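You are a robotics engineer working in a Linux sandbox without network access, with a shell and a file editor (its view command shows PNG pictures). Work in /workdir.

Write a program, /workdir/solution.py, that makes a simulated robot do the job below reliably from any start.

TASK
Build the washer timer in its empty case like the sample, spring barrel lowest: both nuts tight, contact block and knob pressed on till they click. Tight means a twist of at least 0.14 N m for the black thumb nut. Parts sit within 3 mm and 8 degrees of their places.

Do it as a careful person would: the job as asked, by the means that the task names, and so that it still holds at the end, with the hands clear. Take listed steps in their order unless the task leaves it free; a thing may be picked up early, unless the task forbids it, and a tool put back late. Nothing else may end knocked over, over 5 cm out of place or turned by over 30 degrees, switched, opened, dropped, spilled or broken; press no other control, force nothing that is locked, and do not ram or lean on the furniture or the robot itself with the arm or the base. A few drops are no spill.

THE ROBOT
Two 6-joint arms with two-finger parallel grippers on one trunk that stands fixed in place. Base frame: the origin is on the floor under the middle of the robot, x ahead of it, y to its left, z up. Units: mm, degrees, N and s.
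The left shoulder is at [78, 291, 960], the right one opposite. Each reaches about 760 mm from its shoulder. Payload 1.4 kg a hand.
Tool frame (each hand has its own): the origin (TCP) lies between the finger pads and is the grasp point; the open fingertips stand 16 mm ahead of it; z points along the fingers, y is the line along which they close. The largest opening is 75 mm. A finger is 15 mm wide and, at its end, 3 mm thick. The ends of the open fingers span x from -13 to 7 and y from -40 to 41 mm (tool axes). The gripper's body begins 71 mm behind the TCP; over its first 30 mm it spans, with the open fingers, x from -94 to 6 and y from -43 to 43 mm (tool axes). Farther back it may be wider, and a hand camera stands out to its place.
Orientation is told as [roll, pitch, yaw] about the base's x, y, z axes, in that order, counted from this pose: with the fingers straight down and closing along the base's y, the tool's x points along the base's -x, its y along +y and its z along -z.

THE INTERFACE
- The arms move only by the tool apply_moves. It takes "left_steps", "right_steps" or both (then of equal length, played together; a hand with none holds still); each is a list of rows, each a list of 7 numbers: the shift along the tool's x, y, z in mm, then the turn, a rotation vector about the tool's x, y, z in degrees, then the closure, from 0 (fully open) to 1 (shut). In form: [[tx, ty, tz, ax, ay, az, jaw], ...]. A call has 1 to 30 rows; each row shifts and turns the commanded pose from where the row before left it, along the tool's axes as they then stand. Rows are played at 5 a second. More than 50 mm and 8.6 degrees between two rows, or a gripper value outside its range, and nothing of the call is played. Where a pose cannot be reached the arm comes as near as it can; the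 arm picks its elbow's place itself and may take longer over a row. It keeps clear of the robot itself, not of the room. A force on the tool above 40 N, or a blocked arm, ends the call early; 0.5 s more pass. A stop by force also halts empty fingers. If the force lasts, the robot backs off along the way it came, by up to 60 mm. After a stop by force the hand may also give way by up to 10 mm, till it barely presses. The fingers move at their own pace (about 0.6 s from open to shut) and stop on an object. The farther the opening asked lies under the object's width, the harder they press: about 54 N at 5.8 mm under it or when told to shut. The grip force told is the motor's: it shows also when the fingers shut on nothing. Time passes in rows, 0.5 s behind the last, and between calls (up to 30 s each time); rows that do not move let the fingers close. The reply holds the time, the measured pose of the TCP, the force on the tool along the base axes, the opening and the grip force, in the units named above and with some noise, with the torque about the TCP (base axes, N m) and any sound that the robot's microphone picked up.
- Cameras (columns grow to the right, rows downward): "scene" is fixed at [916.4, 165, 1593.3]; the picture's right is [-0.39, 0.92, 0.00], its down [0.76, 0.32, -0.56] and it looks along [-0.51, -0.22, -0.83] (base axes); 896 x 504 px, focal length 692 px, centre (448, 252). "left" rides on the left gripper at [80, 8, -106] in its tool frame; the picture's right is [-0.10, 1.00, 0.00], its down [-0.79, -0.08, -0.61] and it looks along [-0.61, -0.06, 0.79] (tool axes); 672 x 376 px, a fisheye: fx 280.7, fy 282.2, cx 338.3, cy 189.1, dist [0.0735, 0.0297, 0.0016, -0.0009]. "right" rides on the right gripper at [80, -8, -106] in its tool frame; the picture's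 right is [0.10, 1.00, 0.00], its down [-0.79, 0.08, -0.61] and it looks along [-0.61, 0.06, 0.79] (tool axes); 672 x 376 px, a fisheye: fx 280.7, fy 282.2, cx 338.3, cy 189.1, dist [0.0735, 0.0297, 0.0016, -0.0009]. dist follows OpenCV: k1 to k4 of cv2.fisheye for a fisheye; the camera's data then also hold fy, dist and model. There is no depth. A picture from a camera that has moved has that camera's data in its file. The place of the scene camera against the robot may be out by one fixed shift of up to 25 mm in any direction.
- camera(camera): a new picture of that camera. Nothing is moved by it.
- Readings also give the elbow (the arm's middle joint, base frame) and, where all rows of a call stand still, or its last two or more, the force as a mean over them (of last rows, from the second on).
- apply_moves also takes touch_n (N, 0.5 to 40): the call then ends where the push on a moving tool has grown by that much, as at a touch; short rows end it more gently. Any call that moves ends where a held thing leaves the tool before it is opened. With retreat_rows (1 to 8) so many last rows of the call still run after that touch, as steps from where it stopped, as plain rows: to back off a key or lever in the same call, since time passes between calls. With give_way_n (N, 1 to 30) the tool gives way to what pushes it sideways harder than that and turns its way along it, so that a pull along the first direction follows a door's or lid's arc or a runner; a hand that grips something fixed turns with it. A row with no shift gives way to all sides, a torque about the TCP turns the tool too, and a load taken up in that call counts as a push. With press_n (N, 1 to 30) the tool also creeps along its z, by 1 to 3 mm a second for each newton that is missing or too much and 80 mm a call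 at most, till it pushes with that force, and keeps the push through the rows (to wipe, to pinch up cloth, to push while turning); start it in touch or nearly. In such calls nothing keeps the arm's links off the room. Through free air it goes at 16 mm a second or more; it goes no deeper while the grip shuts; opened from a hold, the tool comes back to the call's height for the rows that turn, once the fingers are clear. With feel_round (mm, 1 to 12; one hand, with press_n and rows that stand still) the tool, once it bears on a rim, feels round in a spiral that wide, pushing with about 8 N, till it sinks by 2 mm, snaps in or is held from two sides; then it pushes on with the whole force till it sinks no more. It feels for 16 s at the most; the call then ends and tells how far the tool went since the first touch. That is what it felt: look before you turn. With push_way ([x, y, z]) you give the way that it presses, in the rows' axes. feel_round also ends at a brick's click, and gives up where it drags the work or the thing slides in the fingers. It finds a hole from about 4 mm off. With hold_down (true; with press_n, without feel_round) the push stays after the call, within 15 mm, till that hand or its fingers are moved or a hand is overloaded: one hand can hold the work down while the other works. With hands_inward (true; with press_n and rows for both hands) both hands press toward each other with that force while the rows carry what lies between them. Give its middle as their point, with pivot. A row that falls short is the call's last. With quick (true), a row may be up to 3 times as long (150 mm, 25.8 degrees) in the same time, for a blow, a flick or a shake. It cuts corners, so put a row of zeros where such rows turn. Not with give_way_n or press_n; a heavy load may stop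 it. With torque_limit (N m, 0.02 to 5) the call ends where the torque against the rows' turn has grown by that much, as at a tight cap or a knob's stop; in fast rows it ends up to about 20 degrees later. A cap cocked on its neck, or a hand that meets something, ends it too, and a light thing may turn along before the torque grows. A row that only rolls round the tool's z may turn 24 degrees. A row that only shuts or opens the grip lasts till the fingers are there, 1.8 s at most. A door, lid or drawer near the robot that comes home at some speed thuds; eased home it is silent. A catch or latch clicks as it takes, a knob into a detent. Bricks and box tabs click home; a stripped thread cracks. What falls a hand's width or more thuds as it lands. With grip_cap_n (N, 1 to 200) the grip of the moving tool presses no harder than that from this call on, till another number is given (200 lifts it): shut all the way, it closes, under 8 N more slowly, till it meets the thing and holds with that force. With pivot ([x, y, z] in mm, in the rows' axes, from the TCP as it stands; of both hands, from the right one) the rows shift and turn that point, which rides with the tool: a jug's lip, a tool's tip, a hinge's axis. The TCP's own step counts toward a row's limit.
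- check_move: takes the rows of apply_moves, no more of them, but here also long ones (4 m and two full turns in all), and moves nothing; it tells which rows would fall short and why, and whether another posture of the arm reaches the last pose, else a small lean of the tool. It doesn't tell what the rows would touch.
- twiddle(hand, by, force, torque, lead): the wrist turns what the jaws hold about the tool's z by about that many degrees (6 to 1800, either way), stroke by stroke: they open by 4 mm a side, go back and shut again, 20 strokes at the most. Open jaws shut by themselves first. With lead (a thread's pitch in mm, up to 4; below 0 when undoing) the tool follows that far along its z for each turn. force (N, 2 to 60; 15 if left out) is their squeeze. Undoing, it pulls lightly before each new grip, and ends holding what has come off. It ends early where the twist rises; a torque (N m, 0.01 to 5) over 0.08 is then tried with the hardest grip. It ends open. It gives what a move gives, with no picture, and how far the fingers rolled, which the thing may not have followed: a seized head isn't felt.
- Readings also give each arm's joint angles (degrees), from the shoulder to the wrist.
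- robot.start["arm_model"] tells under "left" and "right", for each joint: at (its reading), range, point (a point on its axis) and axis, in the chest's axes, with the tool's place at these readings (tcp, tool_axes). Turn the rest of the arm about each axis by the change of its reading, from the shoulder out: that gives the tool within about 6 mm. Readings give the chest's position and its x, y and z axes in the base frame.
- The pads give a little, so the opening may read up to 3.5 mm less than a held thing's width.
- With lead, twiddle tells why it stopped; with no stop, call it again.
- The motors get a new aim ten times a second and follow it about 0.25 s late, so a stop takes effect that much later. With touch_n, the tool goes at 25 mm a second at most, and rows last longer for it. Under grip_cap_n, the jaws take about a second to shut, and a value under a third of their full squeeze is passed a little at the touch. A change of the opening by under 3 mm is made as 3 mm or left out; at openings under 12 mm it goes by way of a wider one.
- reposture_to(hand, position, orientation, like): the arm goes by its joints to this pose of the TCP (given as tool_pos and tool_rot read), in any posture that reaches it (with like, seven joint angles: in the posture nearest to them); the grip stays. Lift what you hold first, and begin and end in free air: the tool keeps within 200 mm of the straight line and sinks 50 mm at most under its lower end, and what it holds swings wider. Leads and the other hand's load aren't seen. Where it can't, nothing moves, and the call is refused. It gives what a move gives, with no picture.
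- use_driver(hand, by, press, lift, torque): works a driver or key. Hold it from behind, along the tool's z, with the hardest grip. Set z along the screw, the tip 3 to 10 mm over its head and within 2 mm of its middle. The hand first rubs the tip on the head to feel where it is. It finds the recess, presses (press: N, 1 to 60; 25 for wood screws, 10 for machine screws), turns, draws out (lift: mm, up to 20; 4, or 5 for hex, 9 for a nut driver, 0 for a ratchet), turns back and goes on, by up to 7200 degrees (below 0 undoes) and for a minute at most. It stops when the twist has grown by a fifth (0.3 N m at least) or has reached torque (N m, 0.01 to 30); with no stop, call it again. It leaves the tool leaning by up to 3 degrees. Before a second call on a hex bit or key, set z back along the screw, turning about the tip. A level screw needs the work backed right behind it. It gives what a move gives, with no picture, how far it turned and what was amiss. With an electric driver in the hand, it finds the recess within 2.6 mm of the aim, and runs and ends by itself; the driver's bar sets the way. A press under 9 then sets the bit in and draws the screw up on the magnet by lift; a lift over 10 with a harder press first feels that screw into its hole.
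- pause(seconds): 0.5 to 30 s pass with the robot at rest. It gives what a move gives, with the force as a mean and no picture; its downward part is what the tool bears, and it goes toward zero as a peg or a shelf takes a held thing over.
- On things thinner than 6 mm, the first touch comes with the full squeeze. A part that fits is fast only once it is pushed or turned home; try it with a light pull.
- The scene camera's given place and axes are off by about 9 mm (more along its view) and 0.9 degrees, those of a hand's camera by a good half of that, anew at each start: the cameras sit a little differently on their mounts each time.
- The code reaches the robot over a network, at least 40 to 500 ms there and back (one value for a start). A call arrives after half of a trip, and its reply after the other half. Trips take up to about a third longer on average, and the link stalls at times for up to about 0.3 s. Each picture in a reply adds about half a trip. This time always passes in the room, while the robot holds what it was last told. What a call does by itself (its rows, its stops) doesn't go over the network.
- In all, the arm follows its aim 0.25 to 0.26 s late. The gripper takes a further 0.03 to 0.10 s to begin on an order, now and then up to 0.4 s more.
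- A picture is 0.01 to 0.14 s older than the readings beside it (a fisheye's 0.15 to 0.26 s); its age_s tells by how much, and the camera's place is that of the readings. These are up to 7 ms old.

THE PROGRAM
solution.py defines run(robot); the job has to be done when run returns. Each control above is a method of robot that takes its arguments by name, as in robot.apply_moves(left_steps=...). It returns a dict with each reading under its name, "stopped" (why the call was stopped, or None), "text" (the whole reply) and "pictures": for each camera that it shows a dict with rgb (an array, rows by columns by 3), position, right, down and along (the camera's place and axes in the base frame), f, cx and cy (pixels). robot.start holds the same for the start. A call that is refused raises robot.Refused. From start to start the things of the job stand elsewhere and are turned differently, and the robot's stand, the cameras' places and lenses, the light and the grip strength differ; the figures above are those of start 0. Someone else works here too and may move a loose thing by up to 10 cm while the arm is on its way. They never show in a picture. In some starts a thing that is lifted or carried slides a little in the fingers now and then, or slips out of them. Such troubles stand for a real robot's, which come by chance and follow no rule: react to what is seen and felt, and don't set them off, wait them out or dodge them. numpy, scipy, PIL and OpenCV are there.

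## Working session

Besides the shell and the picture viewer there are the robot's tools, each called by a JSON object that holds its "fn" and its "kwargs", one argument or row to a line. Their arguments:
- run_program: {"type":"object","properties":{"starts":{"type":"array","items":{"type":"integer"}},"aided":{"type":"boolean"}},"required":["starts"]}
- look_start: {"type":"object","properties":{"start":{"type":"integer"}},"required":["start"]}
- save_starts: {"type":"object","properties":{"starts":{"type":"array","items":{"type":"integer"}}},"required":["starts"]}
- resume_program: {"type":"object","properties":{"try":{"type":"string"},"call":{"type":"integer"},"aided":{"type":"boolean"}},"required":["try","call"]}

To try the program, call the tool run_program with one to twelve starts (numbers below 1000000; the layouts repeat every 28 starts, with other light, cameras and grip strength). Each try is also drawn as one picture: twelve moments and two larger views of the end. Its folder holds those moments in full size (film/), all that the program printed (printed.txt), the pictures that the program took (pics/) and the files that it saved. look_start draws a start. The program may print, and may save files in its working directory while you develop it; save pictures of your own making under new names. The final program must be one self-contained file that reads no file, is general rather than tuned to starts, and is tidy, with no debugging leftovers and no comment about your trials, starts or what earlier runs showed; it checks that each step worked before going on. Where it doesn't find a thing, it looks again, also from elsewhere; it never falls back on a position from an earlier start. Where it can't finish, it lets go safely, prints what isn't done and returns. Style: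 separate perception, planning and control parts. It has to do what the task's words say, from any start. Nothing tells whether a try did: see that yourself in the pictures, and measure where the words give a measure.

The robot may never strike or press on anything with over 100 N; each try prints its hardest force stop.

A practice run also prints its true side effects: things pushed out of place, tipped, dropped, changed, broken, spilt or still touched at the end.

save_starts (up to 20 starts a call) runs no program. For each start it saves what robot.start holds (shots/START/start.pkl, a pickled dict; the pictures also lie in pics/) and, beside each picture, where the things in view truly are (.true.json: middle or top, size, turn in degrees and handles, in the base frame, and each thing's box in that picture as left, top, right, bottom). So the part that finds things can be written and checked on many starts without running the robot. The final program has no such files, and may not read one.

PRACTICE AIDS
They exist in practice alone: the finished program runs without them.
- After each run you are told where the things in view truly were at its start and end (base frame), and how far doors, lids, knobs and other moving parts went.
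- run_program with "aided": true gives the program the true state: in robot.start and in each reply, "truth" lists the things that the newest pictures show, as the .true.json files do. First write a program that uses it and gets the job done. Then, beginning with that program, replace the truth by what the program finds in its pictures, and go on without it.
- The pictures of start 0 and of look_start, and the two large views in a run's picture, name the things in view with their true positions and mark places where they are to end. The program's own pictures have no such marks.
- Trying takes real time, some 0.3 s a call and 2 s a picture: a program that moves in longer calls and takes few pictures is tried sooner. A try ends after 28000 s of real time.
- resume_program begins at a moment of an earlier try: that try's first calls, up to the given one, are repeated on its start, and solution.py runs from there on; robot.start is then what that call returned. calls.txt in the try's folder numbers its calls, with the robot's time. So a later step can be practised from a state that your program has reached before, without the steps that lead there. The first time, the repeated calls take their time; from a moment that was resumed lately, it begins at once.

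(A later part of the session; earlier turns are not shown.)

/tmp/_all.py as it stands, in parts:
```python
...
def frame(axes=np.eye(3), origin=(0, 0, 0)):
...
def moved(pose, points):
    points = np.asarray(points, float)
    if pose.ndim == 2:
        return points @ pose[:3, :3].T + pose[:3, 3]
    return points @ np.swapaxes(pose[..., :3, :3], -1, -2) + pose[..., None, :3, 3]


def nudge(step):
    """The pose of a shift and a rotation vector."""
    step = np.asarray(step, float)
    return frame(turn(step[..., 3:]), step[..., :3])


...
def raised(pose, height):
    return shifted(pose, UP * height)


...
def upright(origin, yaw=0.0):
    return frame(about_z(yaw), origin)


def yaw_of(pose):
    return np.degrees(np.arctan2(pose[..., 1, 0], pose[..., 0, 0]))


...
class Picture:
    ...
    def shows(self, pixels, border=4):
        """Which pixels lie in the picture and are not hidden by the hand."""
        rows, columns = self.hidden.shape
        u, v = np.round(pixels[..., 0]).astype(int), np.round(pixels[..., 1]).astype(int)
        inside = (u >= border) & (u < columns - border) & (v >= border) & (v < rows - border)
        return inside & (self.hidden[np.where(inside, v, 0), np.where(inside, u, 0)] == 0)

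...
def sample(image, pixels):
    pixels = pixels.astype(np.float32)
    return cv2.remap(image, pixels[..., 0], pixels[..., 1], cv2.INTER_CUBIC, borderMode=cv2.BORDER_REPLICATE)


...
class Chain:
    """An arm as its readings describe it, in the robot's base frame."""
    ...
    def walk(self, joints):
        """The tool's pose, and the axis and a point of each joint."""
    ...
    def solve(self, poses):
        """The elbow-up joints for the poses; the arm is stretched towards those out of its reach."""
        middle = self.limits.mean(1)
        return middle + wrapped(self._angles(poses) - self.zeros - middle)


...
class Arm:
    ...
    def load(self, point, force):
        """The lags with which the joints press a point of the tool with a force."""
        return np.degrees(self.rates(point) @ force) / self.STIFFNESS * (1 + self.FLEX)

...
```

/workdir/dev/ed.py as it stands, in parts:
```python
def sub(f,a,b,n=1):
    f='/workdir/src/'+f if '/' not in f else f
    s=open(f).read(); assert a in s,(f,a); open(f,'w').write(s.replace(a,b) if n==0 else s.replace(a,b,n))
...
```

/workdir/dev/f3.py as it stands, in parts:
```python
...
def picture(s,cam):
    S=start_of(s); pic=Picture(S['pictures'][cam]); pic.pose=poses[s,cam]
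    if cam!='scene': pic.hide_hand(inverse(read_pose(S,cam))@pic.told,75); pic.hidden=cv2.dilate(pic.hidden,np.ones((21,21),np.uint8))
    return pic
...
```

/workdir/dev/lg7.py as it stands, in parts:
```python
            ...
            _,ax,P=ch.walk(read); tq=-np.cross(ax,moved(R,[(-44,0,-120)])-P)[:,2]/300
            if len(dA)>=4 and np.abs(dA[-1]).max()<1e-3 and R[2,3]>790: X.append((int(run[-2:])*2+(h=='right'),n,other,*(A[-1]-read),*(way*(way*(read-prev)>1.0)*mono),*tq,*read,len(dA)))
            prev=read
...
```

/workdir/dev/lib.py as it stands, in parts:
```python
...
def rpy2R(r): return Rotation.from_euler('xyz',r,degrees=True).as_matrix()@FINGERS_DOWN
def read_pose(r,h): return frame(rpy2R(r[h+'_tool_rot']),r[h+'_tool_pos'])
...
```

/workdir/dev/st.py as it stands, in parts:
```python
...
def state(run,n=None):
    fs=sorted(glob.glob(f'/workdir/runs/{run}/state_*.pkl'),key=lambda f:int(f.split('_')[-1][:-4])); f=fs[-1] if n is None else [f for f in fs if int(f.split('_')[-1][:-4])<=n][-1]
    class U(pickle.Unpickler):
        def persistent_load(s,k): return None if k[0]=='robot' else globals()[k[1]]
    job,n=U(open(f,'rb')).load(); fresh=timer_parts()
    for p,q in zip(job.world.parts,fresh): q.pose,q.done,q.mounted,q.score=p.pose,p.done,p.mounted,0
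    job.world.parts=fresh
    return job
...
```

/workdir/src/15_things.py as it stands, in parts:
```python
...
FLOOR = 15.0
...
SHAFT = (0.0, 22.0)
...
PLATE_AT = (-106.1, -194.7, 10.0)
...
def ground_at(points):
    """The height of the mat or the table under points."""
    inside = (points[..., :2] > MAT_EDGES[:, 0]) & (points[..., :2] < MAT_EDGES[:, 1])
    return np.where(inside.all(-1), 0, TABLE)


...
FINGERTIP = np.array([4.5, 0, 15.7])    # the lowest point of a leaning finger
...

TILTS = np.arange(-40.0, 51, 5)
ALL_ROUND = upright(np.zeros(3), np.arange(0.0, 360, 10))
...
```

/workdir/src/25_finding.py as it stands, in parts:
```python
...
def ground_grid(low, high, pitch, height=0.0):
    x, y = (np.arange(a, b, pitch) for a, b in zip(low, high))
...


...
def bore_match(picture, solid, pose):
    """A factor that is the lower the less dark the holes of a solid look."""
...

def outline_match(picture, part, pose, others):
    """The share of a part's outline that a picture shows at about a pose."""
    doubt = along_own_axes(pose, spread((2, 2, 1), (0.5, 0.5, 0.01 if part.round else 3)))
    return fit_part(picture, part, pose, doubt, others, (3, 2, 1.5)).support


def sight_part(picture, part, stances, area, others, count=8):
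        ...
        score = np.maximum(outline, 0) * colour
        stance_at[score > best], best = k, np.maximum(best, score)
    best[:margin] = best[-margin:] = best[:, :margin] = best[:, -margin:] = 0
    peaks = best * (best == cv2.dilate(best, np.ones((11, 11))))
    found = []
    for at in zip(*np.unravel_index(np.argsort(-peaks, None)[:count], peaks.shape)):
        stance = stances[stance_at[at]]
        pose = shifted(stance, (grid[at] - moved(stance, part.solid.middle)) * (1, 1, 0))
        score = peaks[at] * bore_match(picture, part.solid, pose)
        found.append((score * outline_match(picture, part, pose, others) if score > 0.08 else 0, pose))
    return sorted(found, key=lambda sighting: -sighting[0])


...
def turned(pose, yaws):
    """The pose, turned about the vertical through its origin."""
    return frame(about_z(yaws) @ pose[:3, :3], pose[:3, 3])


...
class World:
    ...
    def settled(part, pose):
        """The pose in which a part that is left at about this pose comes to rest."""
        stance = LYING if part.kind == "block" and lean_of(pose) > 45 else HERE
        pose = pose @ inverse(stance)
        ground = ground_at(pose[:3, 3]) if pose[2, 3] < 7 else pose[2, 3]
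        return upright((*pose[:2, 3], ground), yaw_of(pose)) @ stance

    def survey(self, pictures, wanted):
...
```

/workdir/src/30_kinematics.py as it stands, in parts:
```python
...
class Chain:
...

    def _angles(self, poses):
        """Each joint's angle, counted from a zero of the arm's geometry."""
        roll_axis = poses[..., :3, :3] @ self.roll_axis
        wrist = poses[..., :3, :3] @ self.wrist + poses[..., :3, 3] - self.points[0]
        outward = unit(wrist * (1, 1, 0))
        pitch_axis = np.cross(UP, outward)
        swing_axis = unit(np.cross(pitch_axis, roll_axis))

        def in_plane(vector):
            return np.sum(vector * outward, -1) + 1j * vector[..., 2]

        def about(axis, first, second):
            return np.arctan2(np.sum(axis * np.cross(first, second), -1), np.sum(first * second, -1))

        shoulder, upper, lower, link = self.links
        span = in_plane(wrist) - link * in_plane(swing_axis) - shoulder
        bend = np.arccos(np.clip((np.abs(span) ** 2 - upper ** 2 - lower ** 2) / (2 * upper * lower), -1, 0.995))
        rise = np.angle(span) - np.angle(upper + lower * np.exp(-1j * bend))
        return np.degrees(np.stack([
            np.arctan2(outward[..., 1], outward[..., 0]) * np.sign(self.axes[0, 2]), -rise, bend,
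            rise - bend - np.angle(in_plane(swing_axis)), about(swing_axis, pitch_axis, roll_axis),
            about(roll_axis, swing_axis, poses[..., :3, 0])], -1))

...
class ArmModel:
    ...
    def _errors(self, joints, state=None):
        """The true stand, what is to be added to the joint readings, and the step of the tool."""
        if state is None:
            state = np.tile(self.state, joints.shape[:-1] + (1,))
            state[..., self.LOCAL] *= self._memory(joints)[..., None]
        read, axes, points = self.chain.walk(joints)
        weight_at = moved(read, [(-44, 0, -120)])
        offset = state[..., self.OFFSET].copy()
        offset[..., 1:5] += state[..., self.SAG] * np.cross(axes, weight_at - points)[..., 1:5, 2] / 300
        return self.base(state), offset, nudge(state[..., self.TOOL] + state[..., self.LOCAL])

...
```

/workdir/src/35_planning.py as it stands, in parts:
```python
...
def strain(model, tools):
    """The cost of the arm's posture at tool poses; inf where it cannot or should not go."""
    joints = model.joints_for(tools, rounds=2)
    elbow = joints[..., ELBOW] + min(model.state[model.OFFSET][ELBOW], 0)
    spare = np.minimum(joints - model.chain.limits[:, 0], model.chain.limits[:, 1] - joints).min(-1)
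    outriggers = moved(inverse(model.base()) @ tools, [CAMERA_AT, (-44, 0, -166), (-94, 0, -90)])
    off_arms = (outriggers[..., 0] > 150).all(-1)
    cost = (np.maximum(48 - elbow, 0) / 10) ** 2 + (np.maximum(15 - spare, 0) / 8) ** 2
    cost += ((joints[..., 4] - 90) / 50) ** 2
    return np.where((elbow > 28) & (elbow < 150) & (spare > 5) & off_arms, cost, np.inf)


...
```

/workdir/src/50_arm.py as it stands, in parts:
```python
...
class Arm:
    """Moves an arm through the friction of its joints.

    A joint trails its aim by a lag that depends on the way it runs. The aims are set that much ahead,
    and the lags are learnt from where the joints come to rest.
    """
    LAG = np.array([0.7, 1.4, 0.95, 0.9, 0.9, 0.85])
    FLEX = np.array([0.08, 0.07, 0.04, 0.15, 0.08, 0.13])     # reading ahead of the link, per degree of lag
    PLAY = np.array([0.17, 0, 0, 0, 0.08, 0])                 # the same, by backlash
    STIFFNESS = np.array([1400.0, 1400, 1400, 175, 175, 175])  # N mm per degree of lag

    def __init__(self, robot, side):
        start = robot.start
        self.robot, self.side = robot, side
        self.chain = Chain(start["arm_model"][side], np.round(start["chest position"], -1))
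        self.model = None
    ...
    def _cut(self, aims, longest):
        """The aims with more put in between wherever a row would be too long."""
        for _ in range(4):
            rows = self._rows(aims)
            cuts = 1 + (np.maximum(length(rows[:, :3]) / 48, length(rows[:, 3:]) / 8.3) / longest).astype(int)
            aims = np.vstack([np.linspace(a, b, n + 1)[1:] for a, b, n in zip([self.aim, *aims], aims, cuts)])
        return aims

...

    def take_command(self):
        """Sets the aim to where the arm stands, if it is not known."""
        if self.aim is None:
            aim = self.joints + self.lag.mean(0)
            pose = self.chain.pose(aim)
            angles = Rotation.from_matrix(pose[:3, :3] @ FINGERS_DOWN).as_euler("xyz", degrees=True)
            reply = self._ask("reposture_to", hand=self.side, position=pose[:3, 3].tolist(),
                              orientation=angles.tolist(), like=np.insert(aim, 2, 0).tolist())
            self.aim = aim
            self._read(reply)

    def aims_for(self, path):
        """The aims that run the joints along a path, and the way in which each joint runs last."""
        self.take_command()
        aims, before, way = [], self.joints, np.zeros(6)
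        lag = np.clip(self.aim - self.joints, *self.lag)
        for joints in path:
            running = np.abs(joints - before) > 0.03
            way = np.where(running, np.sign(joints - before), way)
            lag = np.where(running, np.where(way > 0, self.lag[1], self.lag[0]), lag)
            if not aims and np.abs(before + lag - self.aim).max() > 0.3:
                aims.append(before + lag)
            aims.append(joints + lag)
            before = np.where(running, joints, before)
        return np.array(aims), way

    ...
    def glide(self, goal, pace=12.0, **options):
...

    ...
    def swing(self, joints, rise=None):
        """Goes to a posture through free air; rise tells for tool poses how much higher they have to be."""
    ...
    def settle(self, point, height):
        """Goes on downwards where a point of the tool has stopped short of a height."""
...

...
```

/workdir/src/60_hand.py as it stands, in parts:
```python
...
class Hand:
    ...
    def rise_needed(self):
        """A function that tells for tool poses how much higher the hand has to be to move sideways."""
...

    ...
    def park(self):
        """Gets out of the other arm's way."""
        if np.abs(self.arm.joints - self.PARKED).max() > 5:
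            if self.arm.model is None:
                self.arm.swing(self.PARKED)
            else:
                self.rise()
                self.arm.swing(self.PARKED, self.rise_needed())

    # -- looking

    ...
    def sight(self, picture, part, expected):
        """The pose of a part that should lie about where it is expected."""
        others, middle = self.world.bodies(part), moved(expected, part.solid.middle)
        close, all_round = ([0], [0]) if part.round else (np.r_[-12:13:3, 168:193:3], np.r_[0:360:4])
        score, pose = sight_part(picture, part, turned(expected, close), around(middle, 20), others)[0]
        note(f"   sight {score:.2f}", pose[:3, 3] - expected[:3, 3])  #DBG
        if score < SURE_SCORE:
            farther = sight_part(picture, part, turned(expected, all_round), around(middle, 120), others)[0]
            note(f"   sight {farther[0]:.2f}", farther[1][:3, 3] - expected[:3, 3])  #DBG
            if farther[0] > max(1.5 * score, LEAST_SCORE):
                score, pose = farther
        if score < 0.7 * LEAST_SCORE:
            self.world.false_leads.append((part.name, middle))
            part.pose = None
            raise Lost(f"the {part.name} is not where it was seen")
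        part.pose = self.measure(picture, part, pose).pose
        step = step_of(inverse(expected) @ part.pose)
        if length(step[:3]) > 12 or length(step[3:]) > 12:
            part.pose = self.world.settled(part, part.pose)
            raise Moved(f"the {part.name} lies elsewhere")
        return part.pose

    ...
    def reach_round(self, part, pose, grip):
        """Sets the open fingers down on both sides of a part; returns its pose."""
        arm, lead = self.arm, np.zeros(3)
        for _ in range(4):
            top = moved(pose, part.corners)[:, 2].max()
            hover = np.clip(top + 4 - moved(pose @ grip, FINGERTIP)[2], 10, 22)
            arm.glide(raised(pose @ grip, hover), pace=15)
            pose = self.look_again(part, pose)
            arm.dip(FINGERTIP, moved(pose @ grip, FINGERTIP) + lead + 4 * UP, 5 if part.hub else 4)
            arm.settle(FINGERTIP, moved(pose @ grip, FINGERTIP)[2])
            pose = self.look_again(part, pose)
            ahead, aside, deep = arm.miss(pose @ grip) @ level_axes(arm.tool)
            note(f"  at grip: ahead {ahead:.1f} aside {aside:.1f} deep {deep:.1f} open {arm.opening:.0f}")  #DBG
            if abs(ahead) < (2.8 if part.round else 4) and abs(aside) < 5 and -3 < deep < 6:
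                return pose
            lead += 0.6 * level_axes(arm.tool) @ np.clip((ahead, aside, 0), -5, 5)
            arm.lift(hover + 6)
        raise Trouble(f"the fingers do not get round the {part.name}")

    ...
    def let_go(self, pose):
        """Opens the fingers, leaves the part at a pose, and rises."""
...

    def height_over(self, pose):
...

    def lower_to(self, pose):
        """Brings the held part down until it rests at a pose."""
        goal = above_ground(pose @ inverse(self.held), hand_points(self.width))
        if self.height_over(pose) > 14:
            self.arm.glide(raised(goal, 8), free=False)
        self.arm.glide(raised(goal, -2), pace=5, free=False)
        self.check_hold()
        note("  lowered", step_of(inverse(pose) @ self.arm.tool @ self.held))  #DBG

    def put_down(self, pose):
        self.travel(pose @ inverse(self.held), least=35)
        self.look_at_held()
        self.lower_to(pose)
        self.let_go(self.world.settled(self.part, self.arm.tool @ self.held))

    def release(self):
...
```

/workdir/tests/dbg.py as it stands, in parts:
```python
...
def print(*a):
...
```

```bash
cd /workdir/dev; sed -i "s/,\*read,len(dA)))/,*read,len(dA),bool(kw.get('quick')),*(read-prev),*np.abs(dA[-4:]).sum(0)))/" lg7.py; python3 lg7.py; cat > lg9.py <<'EOF'
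import numpy as np
from scipy.optimize import least_squares
np.set_printoptions(suppress=True,precision=2,linewidth=200)
X=np.load('/tmp/lg7.npy'); G=X[:,0]; lag,way,tq,J=X[:,3:9],X[:,9:15],X[:,15:21],X[:,21:27]; quick=X[:,28]; mv=X[:,29:35]
for j in (1,2,3,4,5):
  for nm,sel in (('slow>3',(quick==0)&(np.abs(mv[:,j])>3)),('slow<3',(quick==0)&(np.abs(mv[:,j])<=3)),('quick',quick==1)):
    k=(way[:,j]!=0)&sel; w,t,y,g=way[k,j],tq[k,j],lag[k,j],G[k]
    F=np.c_[w,w*0+1,w*np.abs(t),t] if j<5 else np.c_[w,w*0+1]
    r=least_squares(lambda p:F@p-y,np.zeros(F.shape[1]),loss='cauchy',f_scale=.3); res=y-F@r.x
    print(j,nm,k.sum(),r.x,'res',np.percentile(np.abs(res),[50,80,95]))
    if j==2 and nm=='slow>3':
        for lo,hi in((20,40),(40,50),(50,70),(70,100),(100,130),(130,160)):
            for s in(-1,1):
                m=(J[k,2]>lo)&(J[k,2]<=hi)&(w==s); print('    elbow',lo,s,m.sum(),np.percentile(y[m],[5,25,50,75,95]) if m.any() else '')
        for lo,hi in((0,100),(100,200),(200,300),(300,450),(450,600),(600,1000)):
            m=(X[k,1]>lo)&(X[k,1]<=hi); print('    call',lo,m.sum(),np.percentile(res[m],[5,25,50,75,95]))
EOF
python3 lg9.py
```

```text
1 slow>3 2309 [ 0.09  0.21  1.05 -0.34] res [0.21 0.42 0.79]
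1 slow<3 1088 [ 0.35  0.2   0.84 -0.29] res [0.26 0.54 1.02]
1 quick 18 [-17.51 -15.41  12.88  10.22] res [0.09 0.17 0.4 ]
2 slow>3 3068 [ 0.61 -0.05  0.35 -0.11] res [0.35 0.8  1.53]
    elbow 20 -1 149 [-2.86 -1.36 -0.73  0.04  1.63]
    elbow 20 1 15 [-2.35 -0.5   0.57  0.97  1.69]
    elbow 40 -1 520 [-2.57 -1.61 -1.03 -0.48  0.55]
    elbow 40 1 161 [-0.57  0.16  0.73  1.34  2.39]
    elbow 50 -1 329 [-2.45 -1.67 -1.21 -0.68  0.03]
    elbow 50 1 523 [-0.44  0.19  0.64  1.03  1.74]
    elbow 70 -1 239 [-1.66 -1.34 -1.12 -0.89 -0.39]
    elbow 70 1 516 [0.13 0.56 0.82 1.08 1.5 ]
    elbow 100 -1 118 [-1.62 -1.2  -0.95 -0.76 -0.32]
    elbow 100 1 400 [0.23 0.56 0.76 0.97 1.26]
    elbow 130 -1 12 [-1.3  -0.97 -0.77 -0.61 -0.36]
    elbow 130 1 83 [0.23 0.58 0.76 0.92 1.22]
    call 0 655 [-0.82 -0.26 -0.01  0.24  0.83]
    call 100 457 [-0.99 -0.32  0.02  0.37  1.05]
    call 200 437 [-0.94 -0.3   0.06  0.44  1.12]
    call 300 470 [-1.1  -0.31  0.14  0.58  1.59]
    call 450 304 [-1.22 -0.4   0.06  0.43  1.42]
    call 600 576 [-1.25 -0.48 -0.1   0.18  0.98]
2 slow<3 1092 [ 0.57 -0.05  0.38 -0.03] res [0.4  0.86 1.47]
2 quick 11 [-161.72 -160.09 -112.34 -116.03] res [0.12 0.23 0.46]
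3 slow>3 3485 [ 0.64 -0.05  1.53 -0.02] res [0.28 0.59 1.1 ]
3 slow<3 885 [ 0.58 -0.05  2.28 -0.39] res [0.34 0.77 1.29]
3 quick 2 [-15.45 -15.45 120.16 120.16] res [0. 0. 0.]
4 slow>3 1250 [ 0.69  0.02  2.38 -2.88] res [0.12 0.22 0.35]
4 slow<3 748 [ 0.53 -0.    4.86 -1.47] res [0.15 0.35 1.03]
4 quick 816 [  0.64   0.04 101.43  91.03] res [0.23 0.43 0.75]
5 slow>3 1932 [0.73 0.01] res [0.15 0.29 0.48]
5 slow<3 686 [0.66 0.02] res [0.17 0.36 0.95]
5 quick 1012 [ 1.85 -0.01] res [0.25 0.53 1.18]
```

```bash
cd /workdir/dev; cat > lg10.py <<'EOF'
exec(open('/workdir/dev/lib.py').read())
from scipy.optimize import least_squares
segs=[]
for d in sorted(glob.glob('/workdir/runs/026*')):
    run=d.split('/')[-1]; L=load(run)
    for h in ('left','right'):
        ch=Chain(L['start']['arm_model'][h],np.array([0,0,960.])); T=None; prev=None
        for n,(name,kw,r,ps) in enumerate(L['log'],1):
            if name=='reposture_to' and kw['hand']==h: T=frame(rpy2R(kw['orientation']),kw['position']); prev=ch.solve(read_pose(r,h)); seg=[]; segs.append((run[-2:]+h[0],n,ch,seg))
            if r.get('stopped'): T=None
            if name!='apply_moves' or h+'_steps' not in kw or T is None: continue
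            Ts=[T]
            for row in kw[h+'_steps']: Ts.append(Ts[-1]@nudge(row[:6]))
            T=Ts[-1]; R=read_pose(r,h); read=ch.solve(R)
            if 'out of reach' in r['text']: T=None; continue
            A=ch.solve(np.array(Ts)); dA=np.diff(A,axis=0); way=np.zeros(6)
            for x in dA: way=np.where(np.abs(x)>0.02,np.sign(x),way)
            mono=(dA[1:]*way>-0.02).all(0)
            _,ax,P=ch.walk(read); tq=-np.cross(ax,moved(R,[(-44,0,-120)])-P)[:,2]/300
            if len(dA)>=4 and np.abs(dA[-1]).max()<1e-3 and R[2,3]>790 and not kw.get('quick'): seg.append((T,read,way*(way*(read-prev)>2.0)*mono,tq,n))
            prev=read
pickle.dump([(a,b,d) for a,b,c,d in segs],open('/tmp/segs.pkl','wb'))
for nm,n,ch,seg in segs:
    if len(seg)<30: continue
    T,J,W,Q,N=map(np.array,zip(*seg)); pred=W*(np.array([.39,.1,.6,.64,.65,.73])+np.array([0,1.05,.35,1.5,3,0])*np.abs(Q))+np.array([0,-.18,-.15,-.2,-2.5,0])*Q
    def res(p): return ((ch.solve(nudge(np.r_[p[:3],0,0,0])@T)-J-pred))
    def f(p): return res(p)[W!=0]
    s=least_squares(f,np.zeros(3),loss='cauchy',f_scale=.3)
    k=W[:,2]!=0; print(nm,n,len(seg),s.x,'elbow res',np.percentile(np.abs(res(np.zeros(3))[k,2]),[50,90]),'->',np.percentile(np.abs(res(s.x)[k,2]),[50,90]))
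    if nm=='60l' :
        for a in np.flatnonzero(k)[:40]: print('     ',N[a],J[a].round(),W[a],res(s.x)[a])
EOF
python3 lg10.py
```

```text
56l 1 35 [-0.11 -0.52  0.2 ] elbow res [0.29 0.71] -> [0.28 0.65]
56r 3 114 [ 0.26  0.25 -0.23] elbow res [0.34 1.15] -> [0.36 1.18]
56r 502 44 [-0.83 -0.7   0.7 ] elbow res [0.61 2.02] -> [0.56 1.5 ]
57l 1 42 [ 0.04  0.16 -0.69] elbow res [0.21 0.5 ] -> [0.18 0.43]
57r 216 59 [0.06 0.52 0.75] elbow res [0.45 1.48] -> [0.36 1.14]
58l 1 131 [ 0.09 -1.67 -0.94] elbow res [0.42 1.  ] -> [0.35 0.93]
58l 476 40 [0.55 0.65 1.02] elbow res [0.38 1.08] -> [0.14 1.28]
59l 1 143 [-0.3   0.37  0.15] elbow res [0.43 1.31] -> [0.4  1.25]
60l 62 77 [0.53 0.22 0.62] elbow res [0.33 1.35] -> [0.36 1.27]
      64 [ -1.   4. 147.  -4.  91.   3.] [-1. -1.  1. -1.  1.  1.] [-0.    0.02 -0.23  0.35  0.3   0.02]
      78 [ -0.   4. 148.  -7.  91.   3.] [ 0. -1. -1.  1.  0. -0.] [-0.05  0.33 -0.22 -0.06 -1.13  0.38]
      79 [ -0.  -1. 145.   1.  91.   3.] [ 0. -1. -1.  1.  0.  0.] [ 0.07 -0.07 -0.35  0.27 -0.99  0.39]
      80 [19. 55. 47. 60. 96. 24.] [ 1.  1. -1.  1.  1.  1.] [-0.    0.46 -1.33  0.67  0.18  0.27]
      82 [17. 51. 68. 58. 89. 29.] [-0. -1.  1. -1. -1.  1.] [-0.54 -0.38  0.71 -0.48 -0.29 -0.2 ]
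      84 [  7.  32. 106.  39.  90.  27.] [-1. -1.  1. -1.  0. -1.] [ 0.08 -0.01 -0.35  0.21  0.81  0.  ]
      86 [-11.  15. 130.  32.  90.  25.] [-1. -1.  1. -1.  0. -1.] [ 0.44 -0.02 -0.35  0.15  0.69  0.43]
      88 [31. 61. 47. 61. 95. 32.] [ 1.  1. -1.  1.  1.  1.] [-0.17  0.08 -0.55  0.35  0.15 -0.01]
      90 [-56.  -6.  95.  70.  89.  -0.] [-1. -1.  1.  1. -1. -1.] [ 0.62  0.54 -0.55  0.25  0.07  0.44]
      96 [ -0.   5. 146.  -3.  92.   3.] [ 1.  1.  1. -1.  1.  1.] [-0.03 -0.1  -0.04 -0.13  0.15 -0.02]
      105 [ 20.  63.  43.  42.  81. -14.] [ 1.  1. -1.  1. -0. -1.] [-0.18  0.13 -0.63  0.52 -0.94 -0.42]
      107 [ 20.  65.  49.  34.  81. -14.] [-0.  1.  1. -1.  0. -0.] [-0.34 -0.31 -0.38  0.37  0.98 -0.98]
      113 [ 19.  65.  43.  41.  82. -14.] [ 0. -0. -1.  1.  0. -0.] [-0.23 -2.36  0.29  0.    0.74  0.63]
      115 [ 19.  65.  41.  44.  82. -14.] [ 0. -0. -1.  1.  0. -0.] [-0.25 -0.79 -0.6   0.41  0.67  0.55]
      116 [34. 54. 67. 31. 92.  7.] [ 1. -1.  1. -1.  1.  1.] [-0.22 -0.02 -0.25  0.66  0.45  0.12]
      126 [21. 59. 50. 42. 91.  5.] [-1.  1. -1.  1. -0. -0.] [ 0.42  0.5  -1.37  0.73 -0.51 -0.76]
      128 [22. 61. 54. 36. 92.  5.] [ 0.  1.  1. -1.  0.  0.] [ 0.46 -0.15 -0.17  0.12  1.16  0.81]
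      130 [22. 61. 56. 34. 92.  8.] [-0.  0.  1. -1. -0.  1.] [ 0.24  2.13 -0.63  0.33  0.91 -0.11]
      133 [22. 59. 52. 41. 92.  5.] [-0. -1. -1.  1.  0.  0.] [ 0.12  0.17 -0.38 -0.02  0.71 -0.68]
      136 [-14.   9. 138.   5.  89.  -1.] [-1. -1.  1. -1. -1. -1.] [ 0.07  0.2  -0.04 -0.34 -0.05 -0.12]
      144 [-15.  15. 137.  -1.  90.  -1.] [ 0. -1. -1.  1. -0.  0.] [-0.28 -0.11  0.57 -0.72  0.87 -0.72]
      145 [19. 60. 48. 44. 91.  3.] [ 1.  1. -1.  1.  0.  1.] [-0.12 -0.3   0.08 -0.37  0.91 -0.01]
      147 [19. 60. 54. 38. 91.  3.] [ 0.  0.  1. -1. -0. -0.] [ 0.3   1.62  0.11 -0.09 -0.94  0.61]
      156 [19. 62. 56. 35. 90.  2.] [-0. -0.  1. -1. -0.  0.] [-0.41 -0.87 -0.03 -0.78 -0.85  1.2 ]
      158 [19. 59. 52. 41. 90.  3.] [ 0. -1. -1.  1.  0.  0.] [-0.31  0.46 -0.98  0.54 -0.73  0.68]
      160 [10. 35. 98. 23. 91.  4.] [-1. -1.  1. -1.  0.  0.] [ 0.1   0.04 -0.41  0.47  0.85  0.85]
      169 [19. 55. 53. 49. 90.  3.] [ 1.  0. -1.  1. -0. -0.] [-0.11  1.47 -0.12 -0.29 -0.73 -1.05]
      171 [19. 56. 56. 45. 90.  3.] [ 0.  0.  1. -1. -0.  0.] [ 0.26  1.72 -0.32  0.11 -0.75 -0.88]
      173 [19. 56. 58. 43. 90.  4.] [-0.  0.  1. -1.  0.  0.] [ 0.18  1.66 -0.08 -0.29 -0.73  0.59]
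      177 [19. 57. 54. 46. 90.  3.] [ 0. -1. -1.  1.  0.  0.] [-0.31  0.48 -1.17  0.9  -0.75  0.55]
      179 [  8.   1. 145.  24. 109.  71.] [-1. -1.  1. -1.  1.  1.] [-0.12  0.21 -0.03 -0.33  0.05  0.22]
      188 [19. 56. 51. 50. 90.  3.] [ 1.  1. -1.  1. -1. -1.] [-0.11 -0.59  0.88 -0.67 -0.25 -0.14]
      190 [19. 57. 54. 46. 90.  4.] [ 0.  0.  1. -1. -0.  0.] [ 0.28  1.62  0.22 -0.24 -0.9   0.68]
      192 [19. 56. 57. 44. 90.  4.] [-0.  0.  1. -1.  0.  0.] [ 0.17  2.06  0.66 -0.86 -0.75  0.65]
      194 [19. 56. 53. 46. 90.  4.] [ 0. -0. -1.  1.  0.  0.] [ 0.18 -1.22  1.85 -0.07 -0.64  0.63]
      199 [19. 56. 54. 47. 91.  2.] [ 0. -0. -1.  1.  0.  0.] [-0.37 -1.36  0.27 -0.08  0.67 -0.87]
      202 [19. 57. 56. 45. 90.  2.] [ 0.  0.  1. -1.  0. -0.] [-0.36  1.7   1.58 -0.93 -0.52 -0.79]
      209 [19. 58. 48. 51. 90.  3.] [ 0. -0. -1.  1.  0.  0.] [-0.29 -0.76  2.08 -1.27  0.89 -0.93]
      210 [19. 59. 51. 49. 90.  3.] [ 0.  0.  1. -0. -0.  0.] [ 0.31  1.57  0.44 -1.19 -0.7   0.66]
      212 [19. 59. 55. 45. 90.  4.] [-0.  0.  1. -1.  0.  0.] [ 0.22  0.69 -0.    0.74 -0.74  0.83]
60l 287 93 [-0.36 -1.09 -0.65] elbow res [0.48 1.61] -> [0.41 1.49]
      297 [ 28.  67.  45.  26. 102.  17.] [ 0. -1. -1.  1.  0.  0.] [ 0.44  0.24 -0.05 -0.19 -0.44  0.82]
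      299 [ 21.  14. 148. -26.  90.   1.] [-1. -1.  1. -1. -1. -1.] [ 0.1   0.05 -0.06  0.   -0.47 -0.19]
      305 [34. 69. 40. 27. 92.  3.] [ 1.  1. -1.  1.  0.  1.] [ 0.18  0.04 -0.33  0.19  0.87  0.11]
      330 [ 32.  39. 107. -10.  81. -10.] [-0. -1.  1. -1. -1. -1.] [-0.29 -0.03 -0.15 -0.26 -0.59 -0.15]
      336 [ 35.  59.  56.  38.  84. -10.] [ 1.  1. -1.  1.  1.  0.] [ 0.04  0.07 -0.34  0.24  0.15  0.88]
      345 [ 35.  57.  60.  35.  86. -10.] [ 0. -1. -1.  1.  0.  0.] [ 0.4   0.27 -0.38  0.37 -0.02  0.72]
      346 [ 35.  56.  56.  40.  86. -10.] [ 0. -0. -1.  1.  0.  0.] [ 0.37 -1.7   0.19 -0.22 -0.09  0.78]
      347 [15. 57. 47. 58. 89. -3.] [-1.  0. -1.  1.  1.  1.] [ 0.67  1.52  0.95 -0.67  0.05  0.49]
      349 [20. 49. 68. 61. 89. -3.] [ 1. -1.  1.  1.  0.  0.] [-0.02  0.41 -0.76 -0.19  0.82  0.76]
      351 [ 11.  27. 105.  44.  89.  -4.] [-1. -1.  1. -1.  0. -0.] [ 0.17 -0.3   0.17 -0.12  0.67 -0.67]
      353 [ -5.  16. 123.  43.  90.  -4.] [-1. -1.  1. -0.  0. -0.] [ 0.14 -0.28 -0.34  0.08  0.71 -0.48]
      355 [30. 58. 51. 58. 87. -3.] [ 1.  1. -1.  1. -1.  0.] [ 0.32 -0.09 -0.02 -0.13 -0.03  1.  ]
      357 [-55.  -6.  95.  70.  90.   1.] [-1. -1.  1.  1.  1.  1.] [-0.18  0.16  0.07 -0.01 -0.1  -0.22]
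      363 [ 35.  60.  55.  37.  84. -10.] [ 1.  1. -1. -1. -1. -1.] [-0.12  0.03 -0.68  0.83 -0.09 -0.14]
      373 [ 17.  57.  50.  47.  78. -25.] [-1.  0. -1.  1. -1. -1.] [ 0.68  0.97  1.67 -0.96 -0.24  0.08]
      375 [ 18.  58.  54.  43.  77. -25.] [ 0.  0.  1. -1. -0.  0.] [ 0.53  1.4  -0.12  0.   -0.73  0.76]
      381 [ 18.  57.  50.  48.  77. -26.] [ 0. -0. -1.  1.  0.  0.] [-0.09 -1.56 -0.32 -0.15 -0.68 -0.45]
      383 [ 33.  21. 126.  -5.  94.   6.] [ 1. -1.  1. -1.  1.  1.] [ 0.15 -0.18  0.57 -0.32  0.08  0.08]
      392 [22. 60. 48. 35. 87. -3.] [-1.  1. -1.  1. -1. -1.] [ 0.17 -0.52  0.99 -0.67 -0.17 -0.17]
      394 [22. 62. 52. 30. 87. -3.] [ 0.  0.  1. -1.  0. -0.] [-0.21  0.72  0.71 -0.2   0.87 -0.63]
      399 [22. 60. 44. 38. 87. -4.] [ 0. -0. -1.  1. -0.  0.] [-0.03 -2.44  1.94 -1.14  0.54 -0.68]
      401 [ 15.  62.  51.  31.  57. -40.] [-1.  0.  1. -1. -1. -1.] [ 0.14  1.18  0.51 -0.03 -0.3  -0.43]
      404 [23. 51. 73.  8. 91.  1.] [ 1. -1.  1. -1.  1.  1.] [ 0.2   0.07  0.41 -0.11  0.46  0.17]
      408 [ 30.  63.  55.  26. 125.  39.] [ 0.  0.  1. -1. -0. -1.] [ 0.32  0.68  1.12 -0.06  0.33  0.51]
      413 [ 30.  65.  49.  32. 126.  45.] [ 0.  0.  1. -1.  0. -0.] [0.19 1.36 0.18 0.29 0.64 0.46]
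      418 [ 30.  63.  55.  26. 124.  39.] [ 0.  0.  1. -1. -0. -1.] [0.27 1.48 0.19 0.47 0.65 0.22]
      423 [ 30.  64.  52.  30. 126.  41.] [ 0.  0.  1. -1. -0. -1.] [-0.05  1.81 -0.74  0.8  -0.86  0.35]
      428 [ 30.  64.  52.  30. 125.  41.] [ 0.  0.  1. -1. -0. -1.] [ 0.16  1.46  0.41 -0.36  0.48  0.29]
      457 [ 30.  66.  46.  35. 125.  44.] [ 0.  0.  1. -1.  0. -0.] [ 0.23  1.1   1.49 -0.97  0.9  -0.68]
      471 [ 30.  66.  46.  35. 125.  43.] [ 0.  0.  1. -1.  0. -0.] [ 0.14  1.09  1.54 -0.92  0.92 -0.91]
      478 [ 30.  66.  48.  34. 127.  44.] [ 0.  0.  1. -1.  0. -0.] [-0.06  0.71  0.78 -0.89 -0.67 -0.51]
      483 [ 30.  66.  46.  35. 125.  46.] [ 0.  0.  1. -1.  0.  0.] [ 0.18  1.25  0.57 -0.08  0.86  0.79]
      503 [ 30.  64.  52.  30. 126.  41.] [ 0.  0.  1. -1.  0. -1.] [-0.11  0.64  0.56 -0.2  -0.41  0.16]
      553 [ 30.  65.  48.  33. 125.  43.] [ 0.  0.  1. -1. -0. -0.] [ 0.13  1.16  1.25 -0.63  0.81 -0.92]
      566 [ 30.  65.  39.  45. 125.  46.] [ 0. -0. -1.  1.  0.  0.] [ 0.1  -1.57 -0.26  0.38  1.04  0.62]
      567 [ 21.  26. 111.  30.  90.   5.] [-1. -1.  1. -1. -1. -1.] [ 0.05  0.34  0.26 -0.27 -0.29 -0.25]
      576 [17. 57. 48. 63. 92. 12.] [-1.  1. -1.  1.  1.  1.] [ 0.09  0.11 -0.01 -0.05  0.29  0.18]
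      578 [17. 59. 51. 58. 91. 11.] [ 0.  0.  1. -1. -0. -0.] [ 0.12  1.6   0.55 -0.22 -0.88 -0.86]
      580 [17. 59. 53. 56. 91. 12.] [-0.  0.  1. -1.  0.  0.] [ 0.15  1.77  0.87 -0.77 -0.84  0.86]
      583 [17. 58. 46. 65. 91. 12.] [ 0. -0. -1.  1.  0.  0.] [ 0.09 -1.59 -0.21  0.16 -0.86  0.69]
61l 1 85 [-0.17 -0.25 -0.91] elbow res [0.29 1.15] -> [0.34 0.99]
62l 1 111 [1.27 0.64 0.55] elbow res [0.49 1.12] -> [0.32 0.95]
62r 3 80 [-0.15  0.06  0.13] elbow res [0.29 0.7 ] -> [0.28 0.7 ]
63l 1 66 [ 0.94  1.45 -0.77] elbow res [0.24 0.77] -> [0.19 0.62]
63r 3 31 [-0.11 -0.2   0.73] elbow res [0.32 0.63] -> [0.21 0.63]
64r 3 130 [-0.4  -1.43  1.85] elbow res [0.21 0.65] -> [0.25 0.63]
65l 1 117 [0.09 0.19 0.22] elbow res [0.28 0.82] -> [0.28 0.85]
65l 428 36 [0.56 0.31 0.13] elbow res [0.3  0.72] -> [0.3  0.69]
66r 3 38 [-0.43  0.37 -0.29] elbow res [0.36 0.77] -> [0.35 0.87]
66r 131 100 [ 1.26 -1.75  0.7 ] elbow res [0.74 1.61] -> [0.56 1.22]
67l 1 91 [ 0.67 -0.92  0.59] elbow res [0.53 1.11] -> [0.25 0.87]
67r 3 55 [-1.01  0.28 -0.56] elbow res [0.64 1.28] -> [0.38 0.76]
```

```bash
cd /workdir/dev; cat > e1.py <<'EOF'
from ed import *
# loads
sub('30_kinematics.py','''    def _angles(self, poses):''','''    def loads(self, joints):
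        """How the hand's weight turns each joint; 1 for a level lever of 300 mm."""
        pose, axes, points = self.walk(joints)
        return np.cross(axes, moved(pose, [(-44, 0, -120)]) - points)[..., 2] / 300

    def _angles(self, poses):''')
sub('30_kinematics.py','''        read, axes, points = self.chain.walk(joints)
        weight_at = moved(read, [(-44, 0, -120)])
        offset = state[..., self.OFFSET].copy()
        offset[..., 1:5] += state[..., self.SAG] * np.cross(axes, weight_at - points)[..., 1:5, 2] / 300
''','''        offset = state[..., self.OFFSET].copy()
        offset[..., 1:5] += state[..., self.SAG] * self.chain.loads(joints)[..., 1:5]
''')
sub('50_arm.py','''    A joint trails its aim by a lag that depends on the way it runs. The aims are set that much ahead,
    and the lags are learnt from where the joints come to rest.
    """
    LAG = np.array([0.7, 1.4, 0.95, 0.9, 0.9, 0.85])
''','''    A joint trails its aim by a lag that depends on the way it runs and on its load. The aims are set that
    much ahead, and the lags are learnt from where the joints come to rest.
    """
    LAG = np.array([0.6, 0.15, 0.62, 0.74, 0.85, 0.82])
    LAG_PER_LOAD = np.array([0, 1.1, 0.37, 1.7, 0, 0])
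    SAG_PER_LOAD = np.array([0, 0.2, 0.15, 0, 0, 0])
''')
sub('50_arm.py','''    def take_command(self):''','''    def lags(self, joints):
        """The lags of the joints in a posture, as they run backwards and as they run forwards."""
        load = self.chain.loads(joints)
        return self.lag + self.SAG_PER_LOAD * load + np.outer((-1, 1), self.LAG_PER_LOAD * np.abs(load))

    def take_command(self):''')
sub('50_arm.py','aim = self.joints + self.lag.mean(0)','aim = self.joints + self.lags(self.joints).mean(0)')
sub('50_arm.py','np.clip(self.aim - self.joints, *self.lag)','np.clip(self.aim - self.joints, *self.lags(self.joints))')
sub('50_arm.py','''            lag = np.where(running, np.where(way > 0, self.lag[1], self.lag[0]), lag)
''','''            lag = np.where(running, np.where(way < 0, *self.lags(joints)), lag)
''')
sub('60_hand.py','''                self.arm.swing(self.PARKED, self.rise_needed())
''','''                self.arm.swing(self.PARKED, self.rise_needed())
        self.arm.aim = None     # a stop of the other arm resets the commanded pose of this one, too
''')
# plate
sub('25_finding.py','''        ground = ground_at(pose[:3, 3]) if pose[2, 3] < 7 else pose[2, 3]
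        return upright((*pose[:2, 3], ground), yaw_of(pose)) @ stance
''','''        x, y, z = pose[:3, 3]
        ledges = (height for height in (PLATE_AT[2], FLOOR) if abs(z - height) < 3)
        return upright((x, y, ground_at(pose[:3, 3]) if z < 7 else next(ledges, z)), yaw_of(pose)) @ stance
''')
sub('25_finding.py','''def outline_match(''','''def right_way_round(picture, part, pose):
    """The pose, turned end for end if it is the top plate's and the shaft hole shows on the other side."""
    def spot(plate):
        strip = ground_grid((-3.5, SHAFT[1] - 14), (3.6, SHAFT[1] + 14.1), 0.5, 4.0)
        pixels = picture.pixels(strip @ plate[:3, :3].T + plate[:3, 3])
        strip = cv2.GaussianBlur(np.log(np.clip(sample(picture.image, pixels), 0, 1) + 0.05), (0, 0), 2.5)[3:-3]
        before, middle, after = strip[:, :-28], strip[:, 14:-14], strip[:, 28:]
        contrast = np.sqrt(max(np.sum((middle - before) * (middle - after), -1).max(), 0))
        return contrast if picture.shows(pixels).all() else np.nan

    if part.kind == "plate" and spot(turned(pose, 180)) > 1.5 * spot(pose) + 0.1:
        return turned(pose, 180)
    return pose


def outline_match(''')
sub('25_finding.py','''        score = peaks[at] * bore_match(''','''        pose = right_way_round(picture, part, pose)
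        score = peaks[at] * bore_match(''')
sub('60_hand.py','''        close, all_round = ([0], [0]) if part.round else (np.r_[-12:13:3, 168:193:3], np.r_[0:360:4])
''','''        close, all_round = {"round": ([0], [0]), "plate": (np.r_[-12:13:3], np.r_[-90:90:4]),
                            "block": (np.r_[-12:13:3, 168:193:3], np.r_[0:360:4])}[part.kind]
''')
sub('60_hand.py','''        self.let_go(self.world.settled(self.part, self.arm.tool @ self.held))
''','''        self.let_go(self.world.settled(self.part, raised(self.arm.tool @ self.held, -self.height_over(pose))))
''')
sub('60_hand.py','''        self.arm.glide(raised(goal, -2), pace=5, free=False)
''','''        self.arm.glide(raised(goal, -2), pace=5, free=False)
        self.arm.settle(FINGERTIP, moved(goal, FINGERTIP)[2] + 1)
''')
sub('60_hand.py','''        for _ in range(4):
            top = moved(pose, part.corners)[:, 2].max()
            hover = np.clip(top + 4 - moved(pose @ grip, FINGERTIP)[2], 10, 22)
            arm.glide(raised(pose @ grip, hover), pace=15)
''','''        for attempt in range(4):
            overlap = moved(pose, part.corners)[:, 2].max() - moved(pose @ grip, FINGERTIP)[2]
            hover = np.clip(overlap + 4, 10, 22)
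            arm.glide(raised(pose @ grip, hover), pace=15)
''')
sub('60_hand.py','''            if abs(ahead) < (2.8 if part.round else 4) and abs(aside) < 5 and -3 < deep < 6:
''','''            shallowest = np.clip(overlap - 2.7, 3, 3 + attempt)
            if abs(ahead) < (2.8 if part.round else 4) and abs(aside) < 5 and -shallowest < deep < 6:
''')
sub('15_things.py','TILTS = np.arange(-40.0, 51, 5)','TILTS = np.r_[-40.0:41:5, 43, 46, 48, 50]')
sub('35_planning.py','''    cost += ((joints[..., 4] - 90) / 50) ** 2
    return np.where((elbow > 28) &''','''    cost += ((joints[..., 4] - 90) / 50) ** 2 + 5 * (elbow < 28)
    return np.where((elbow > 23) &''')
EOF
python3 e1.py; cat c61.py; python3 c61.py
```

```text
exec(open('st.py').read())
job=state('026_start61'); W=job.world; p=W.parts[7]; rel=Relief(W.bodies(p),p); M=job.models()
c0=grip_costs(p,p.pose[None],M,rel); k=c0[0,1,0].argmin(); print(np.isfinite(c0).sum(),k)
rests=resting_places(p,rel); c=grip_costs(p,rests,M,rel); print(len(rests),np.isfinite(c[:,1,0,k]).sum(),np.isfinite(c[:,1,0,k-1]).sum())
T=rests@p.grips[k]; h=hand_points(52); print((above_ground(T,h)-T)[0,2,3], np.isfinite(strain(M['right'],T)).sum(), moved(T[0],h)[moved(T[0],h)[:,2].argmin()],h[moved(T[0],h)[:,2].argmin()])
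cs=grip_costs(p,p.seat[None],M,rel)
for s in (0,1): print([(desc(p.seat@p.grips[j]),p.grips[j,1,3].round(),cs[0,s,0,j].round(1)) for j in np.argsort(cs[0,s,0])[:4]])
print([(q.name,q.pose[:2,3].round()) for q in W.parts[8:]])
4 124
52 16 16
2.796218484854096 16 [-165.36    4.19   -2.6 ] [  5.8 -26.   14.4]
[('20/-75', np.float64(63.0), np.float64(0.2)), ('25/-75', np.float64(64.0), np.float64(0.3)), ('25/-90', np.float64(64.0), np.float64(0.3)), ('25/-105', np.float64(64.0), np.float64(0.4))]
[('-40/-90', np.float64(-25.0), np.float64(inf)), ('-35/-90', np.float64(-24.0), np.float64(inf)), ('-30/-90', np.float64(-24.0), np.float64(inf)), ('-25/-90', np.float64(-24.0), np.float64(inf))]
[('thumb nut', array([-122.,  246.])), ('thumb nut', array([-70., 206.])), ('knob', array([-73., 335.]))]
```

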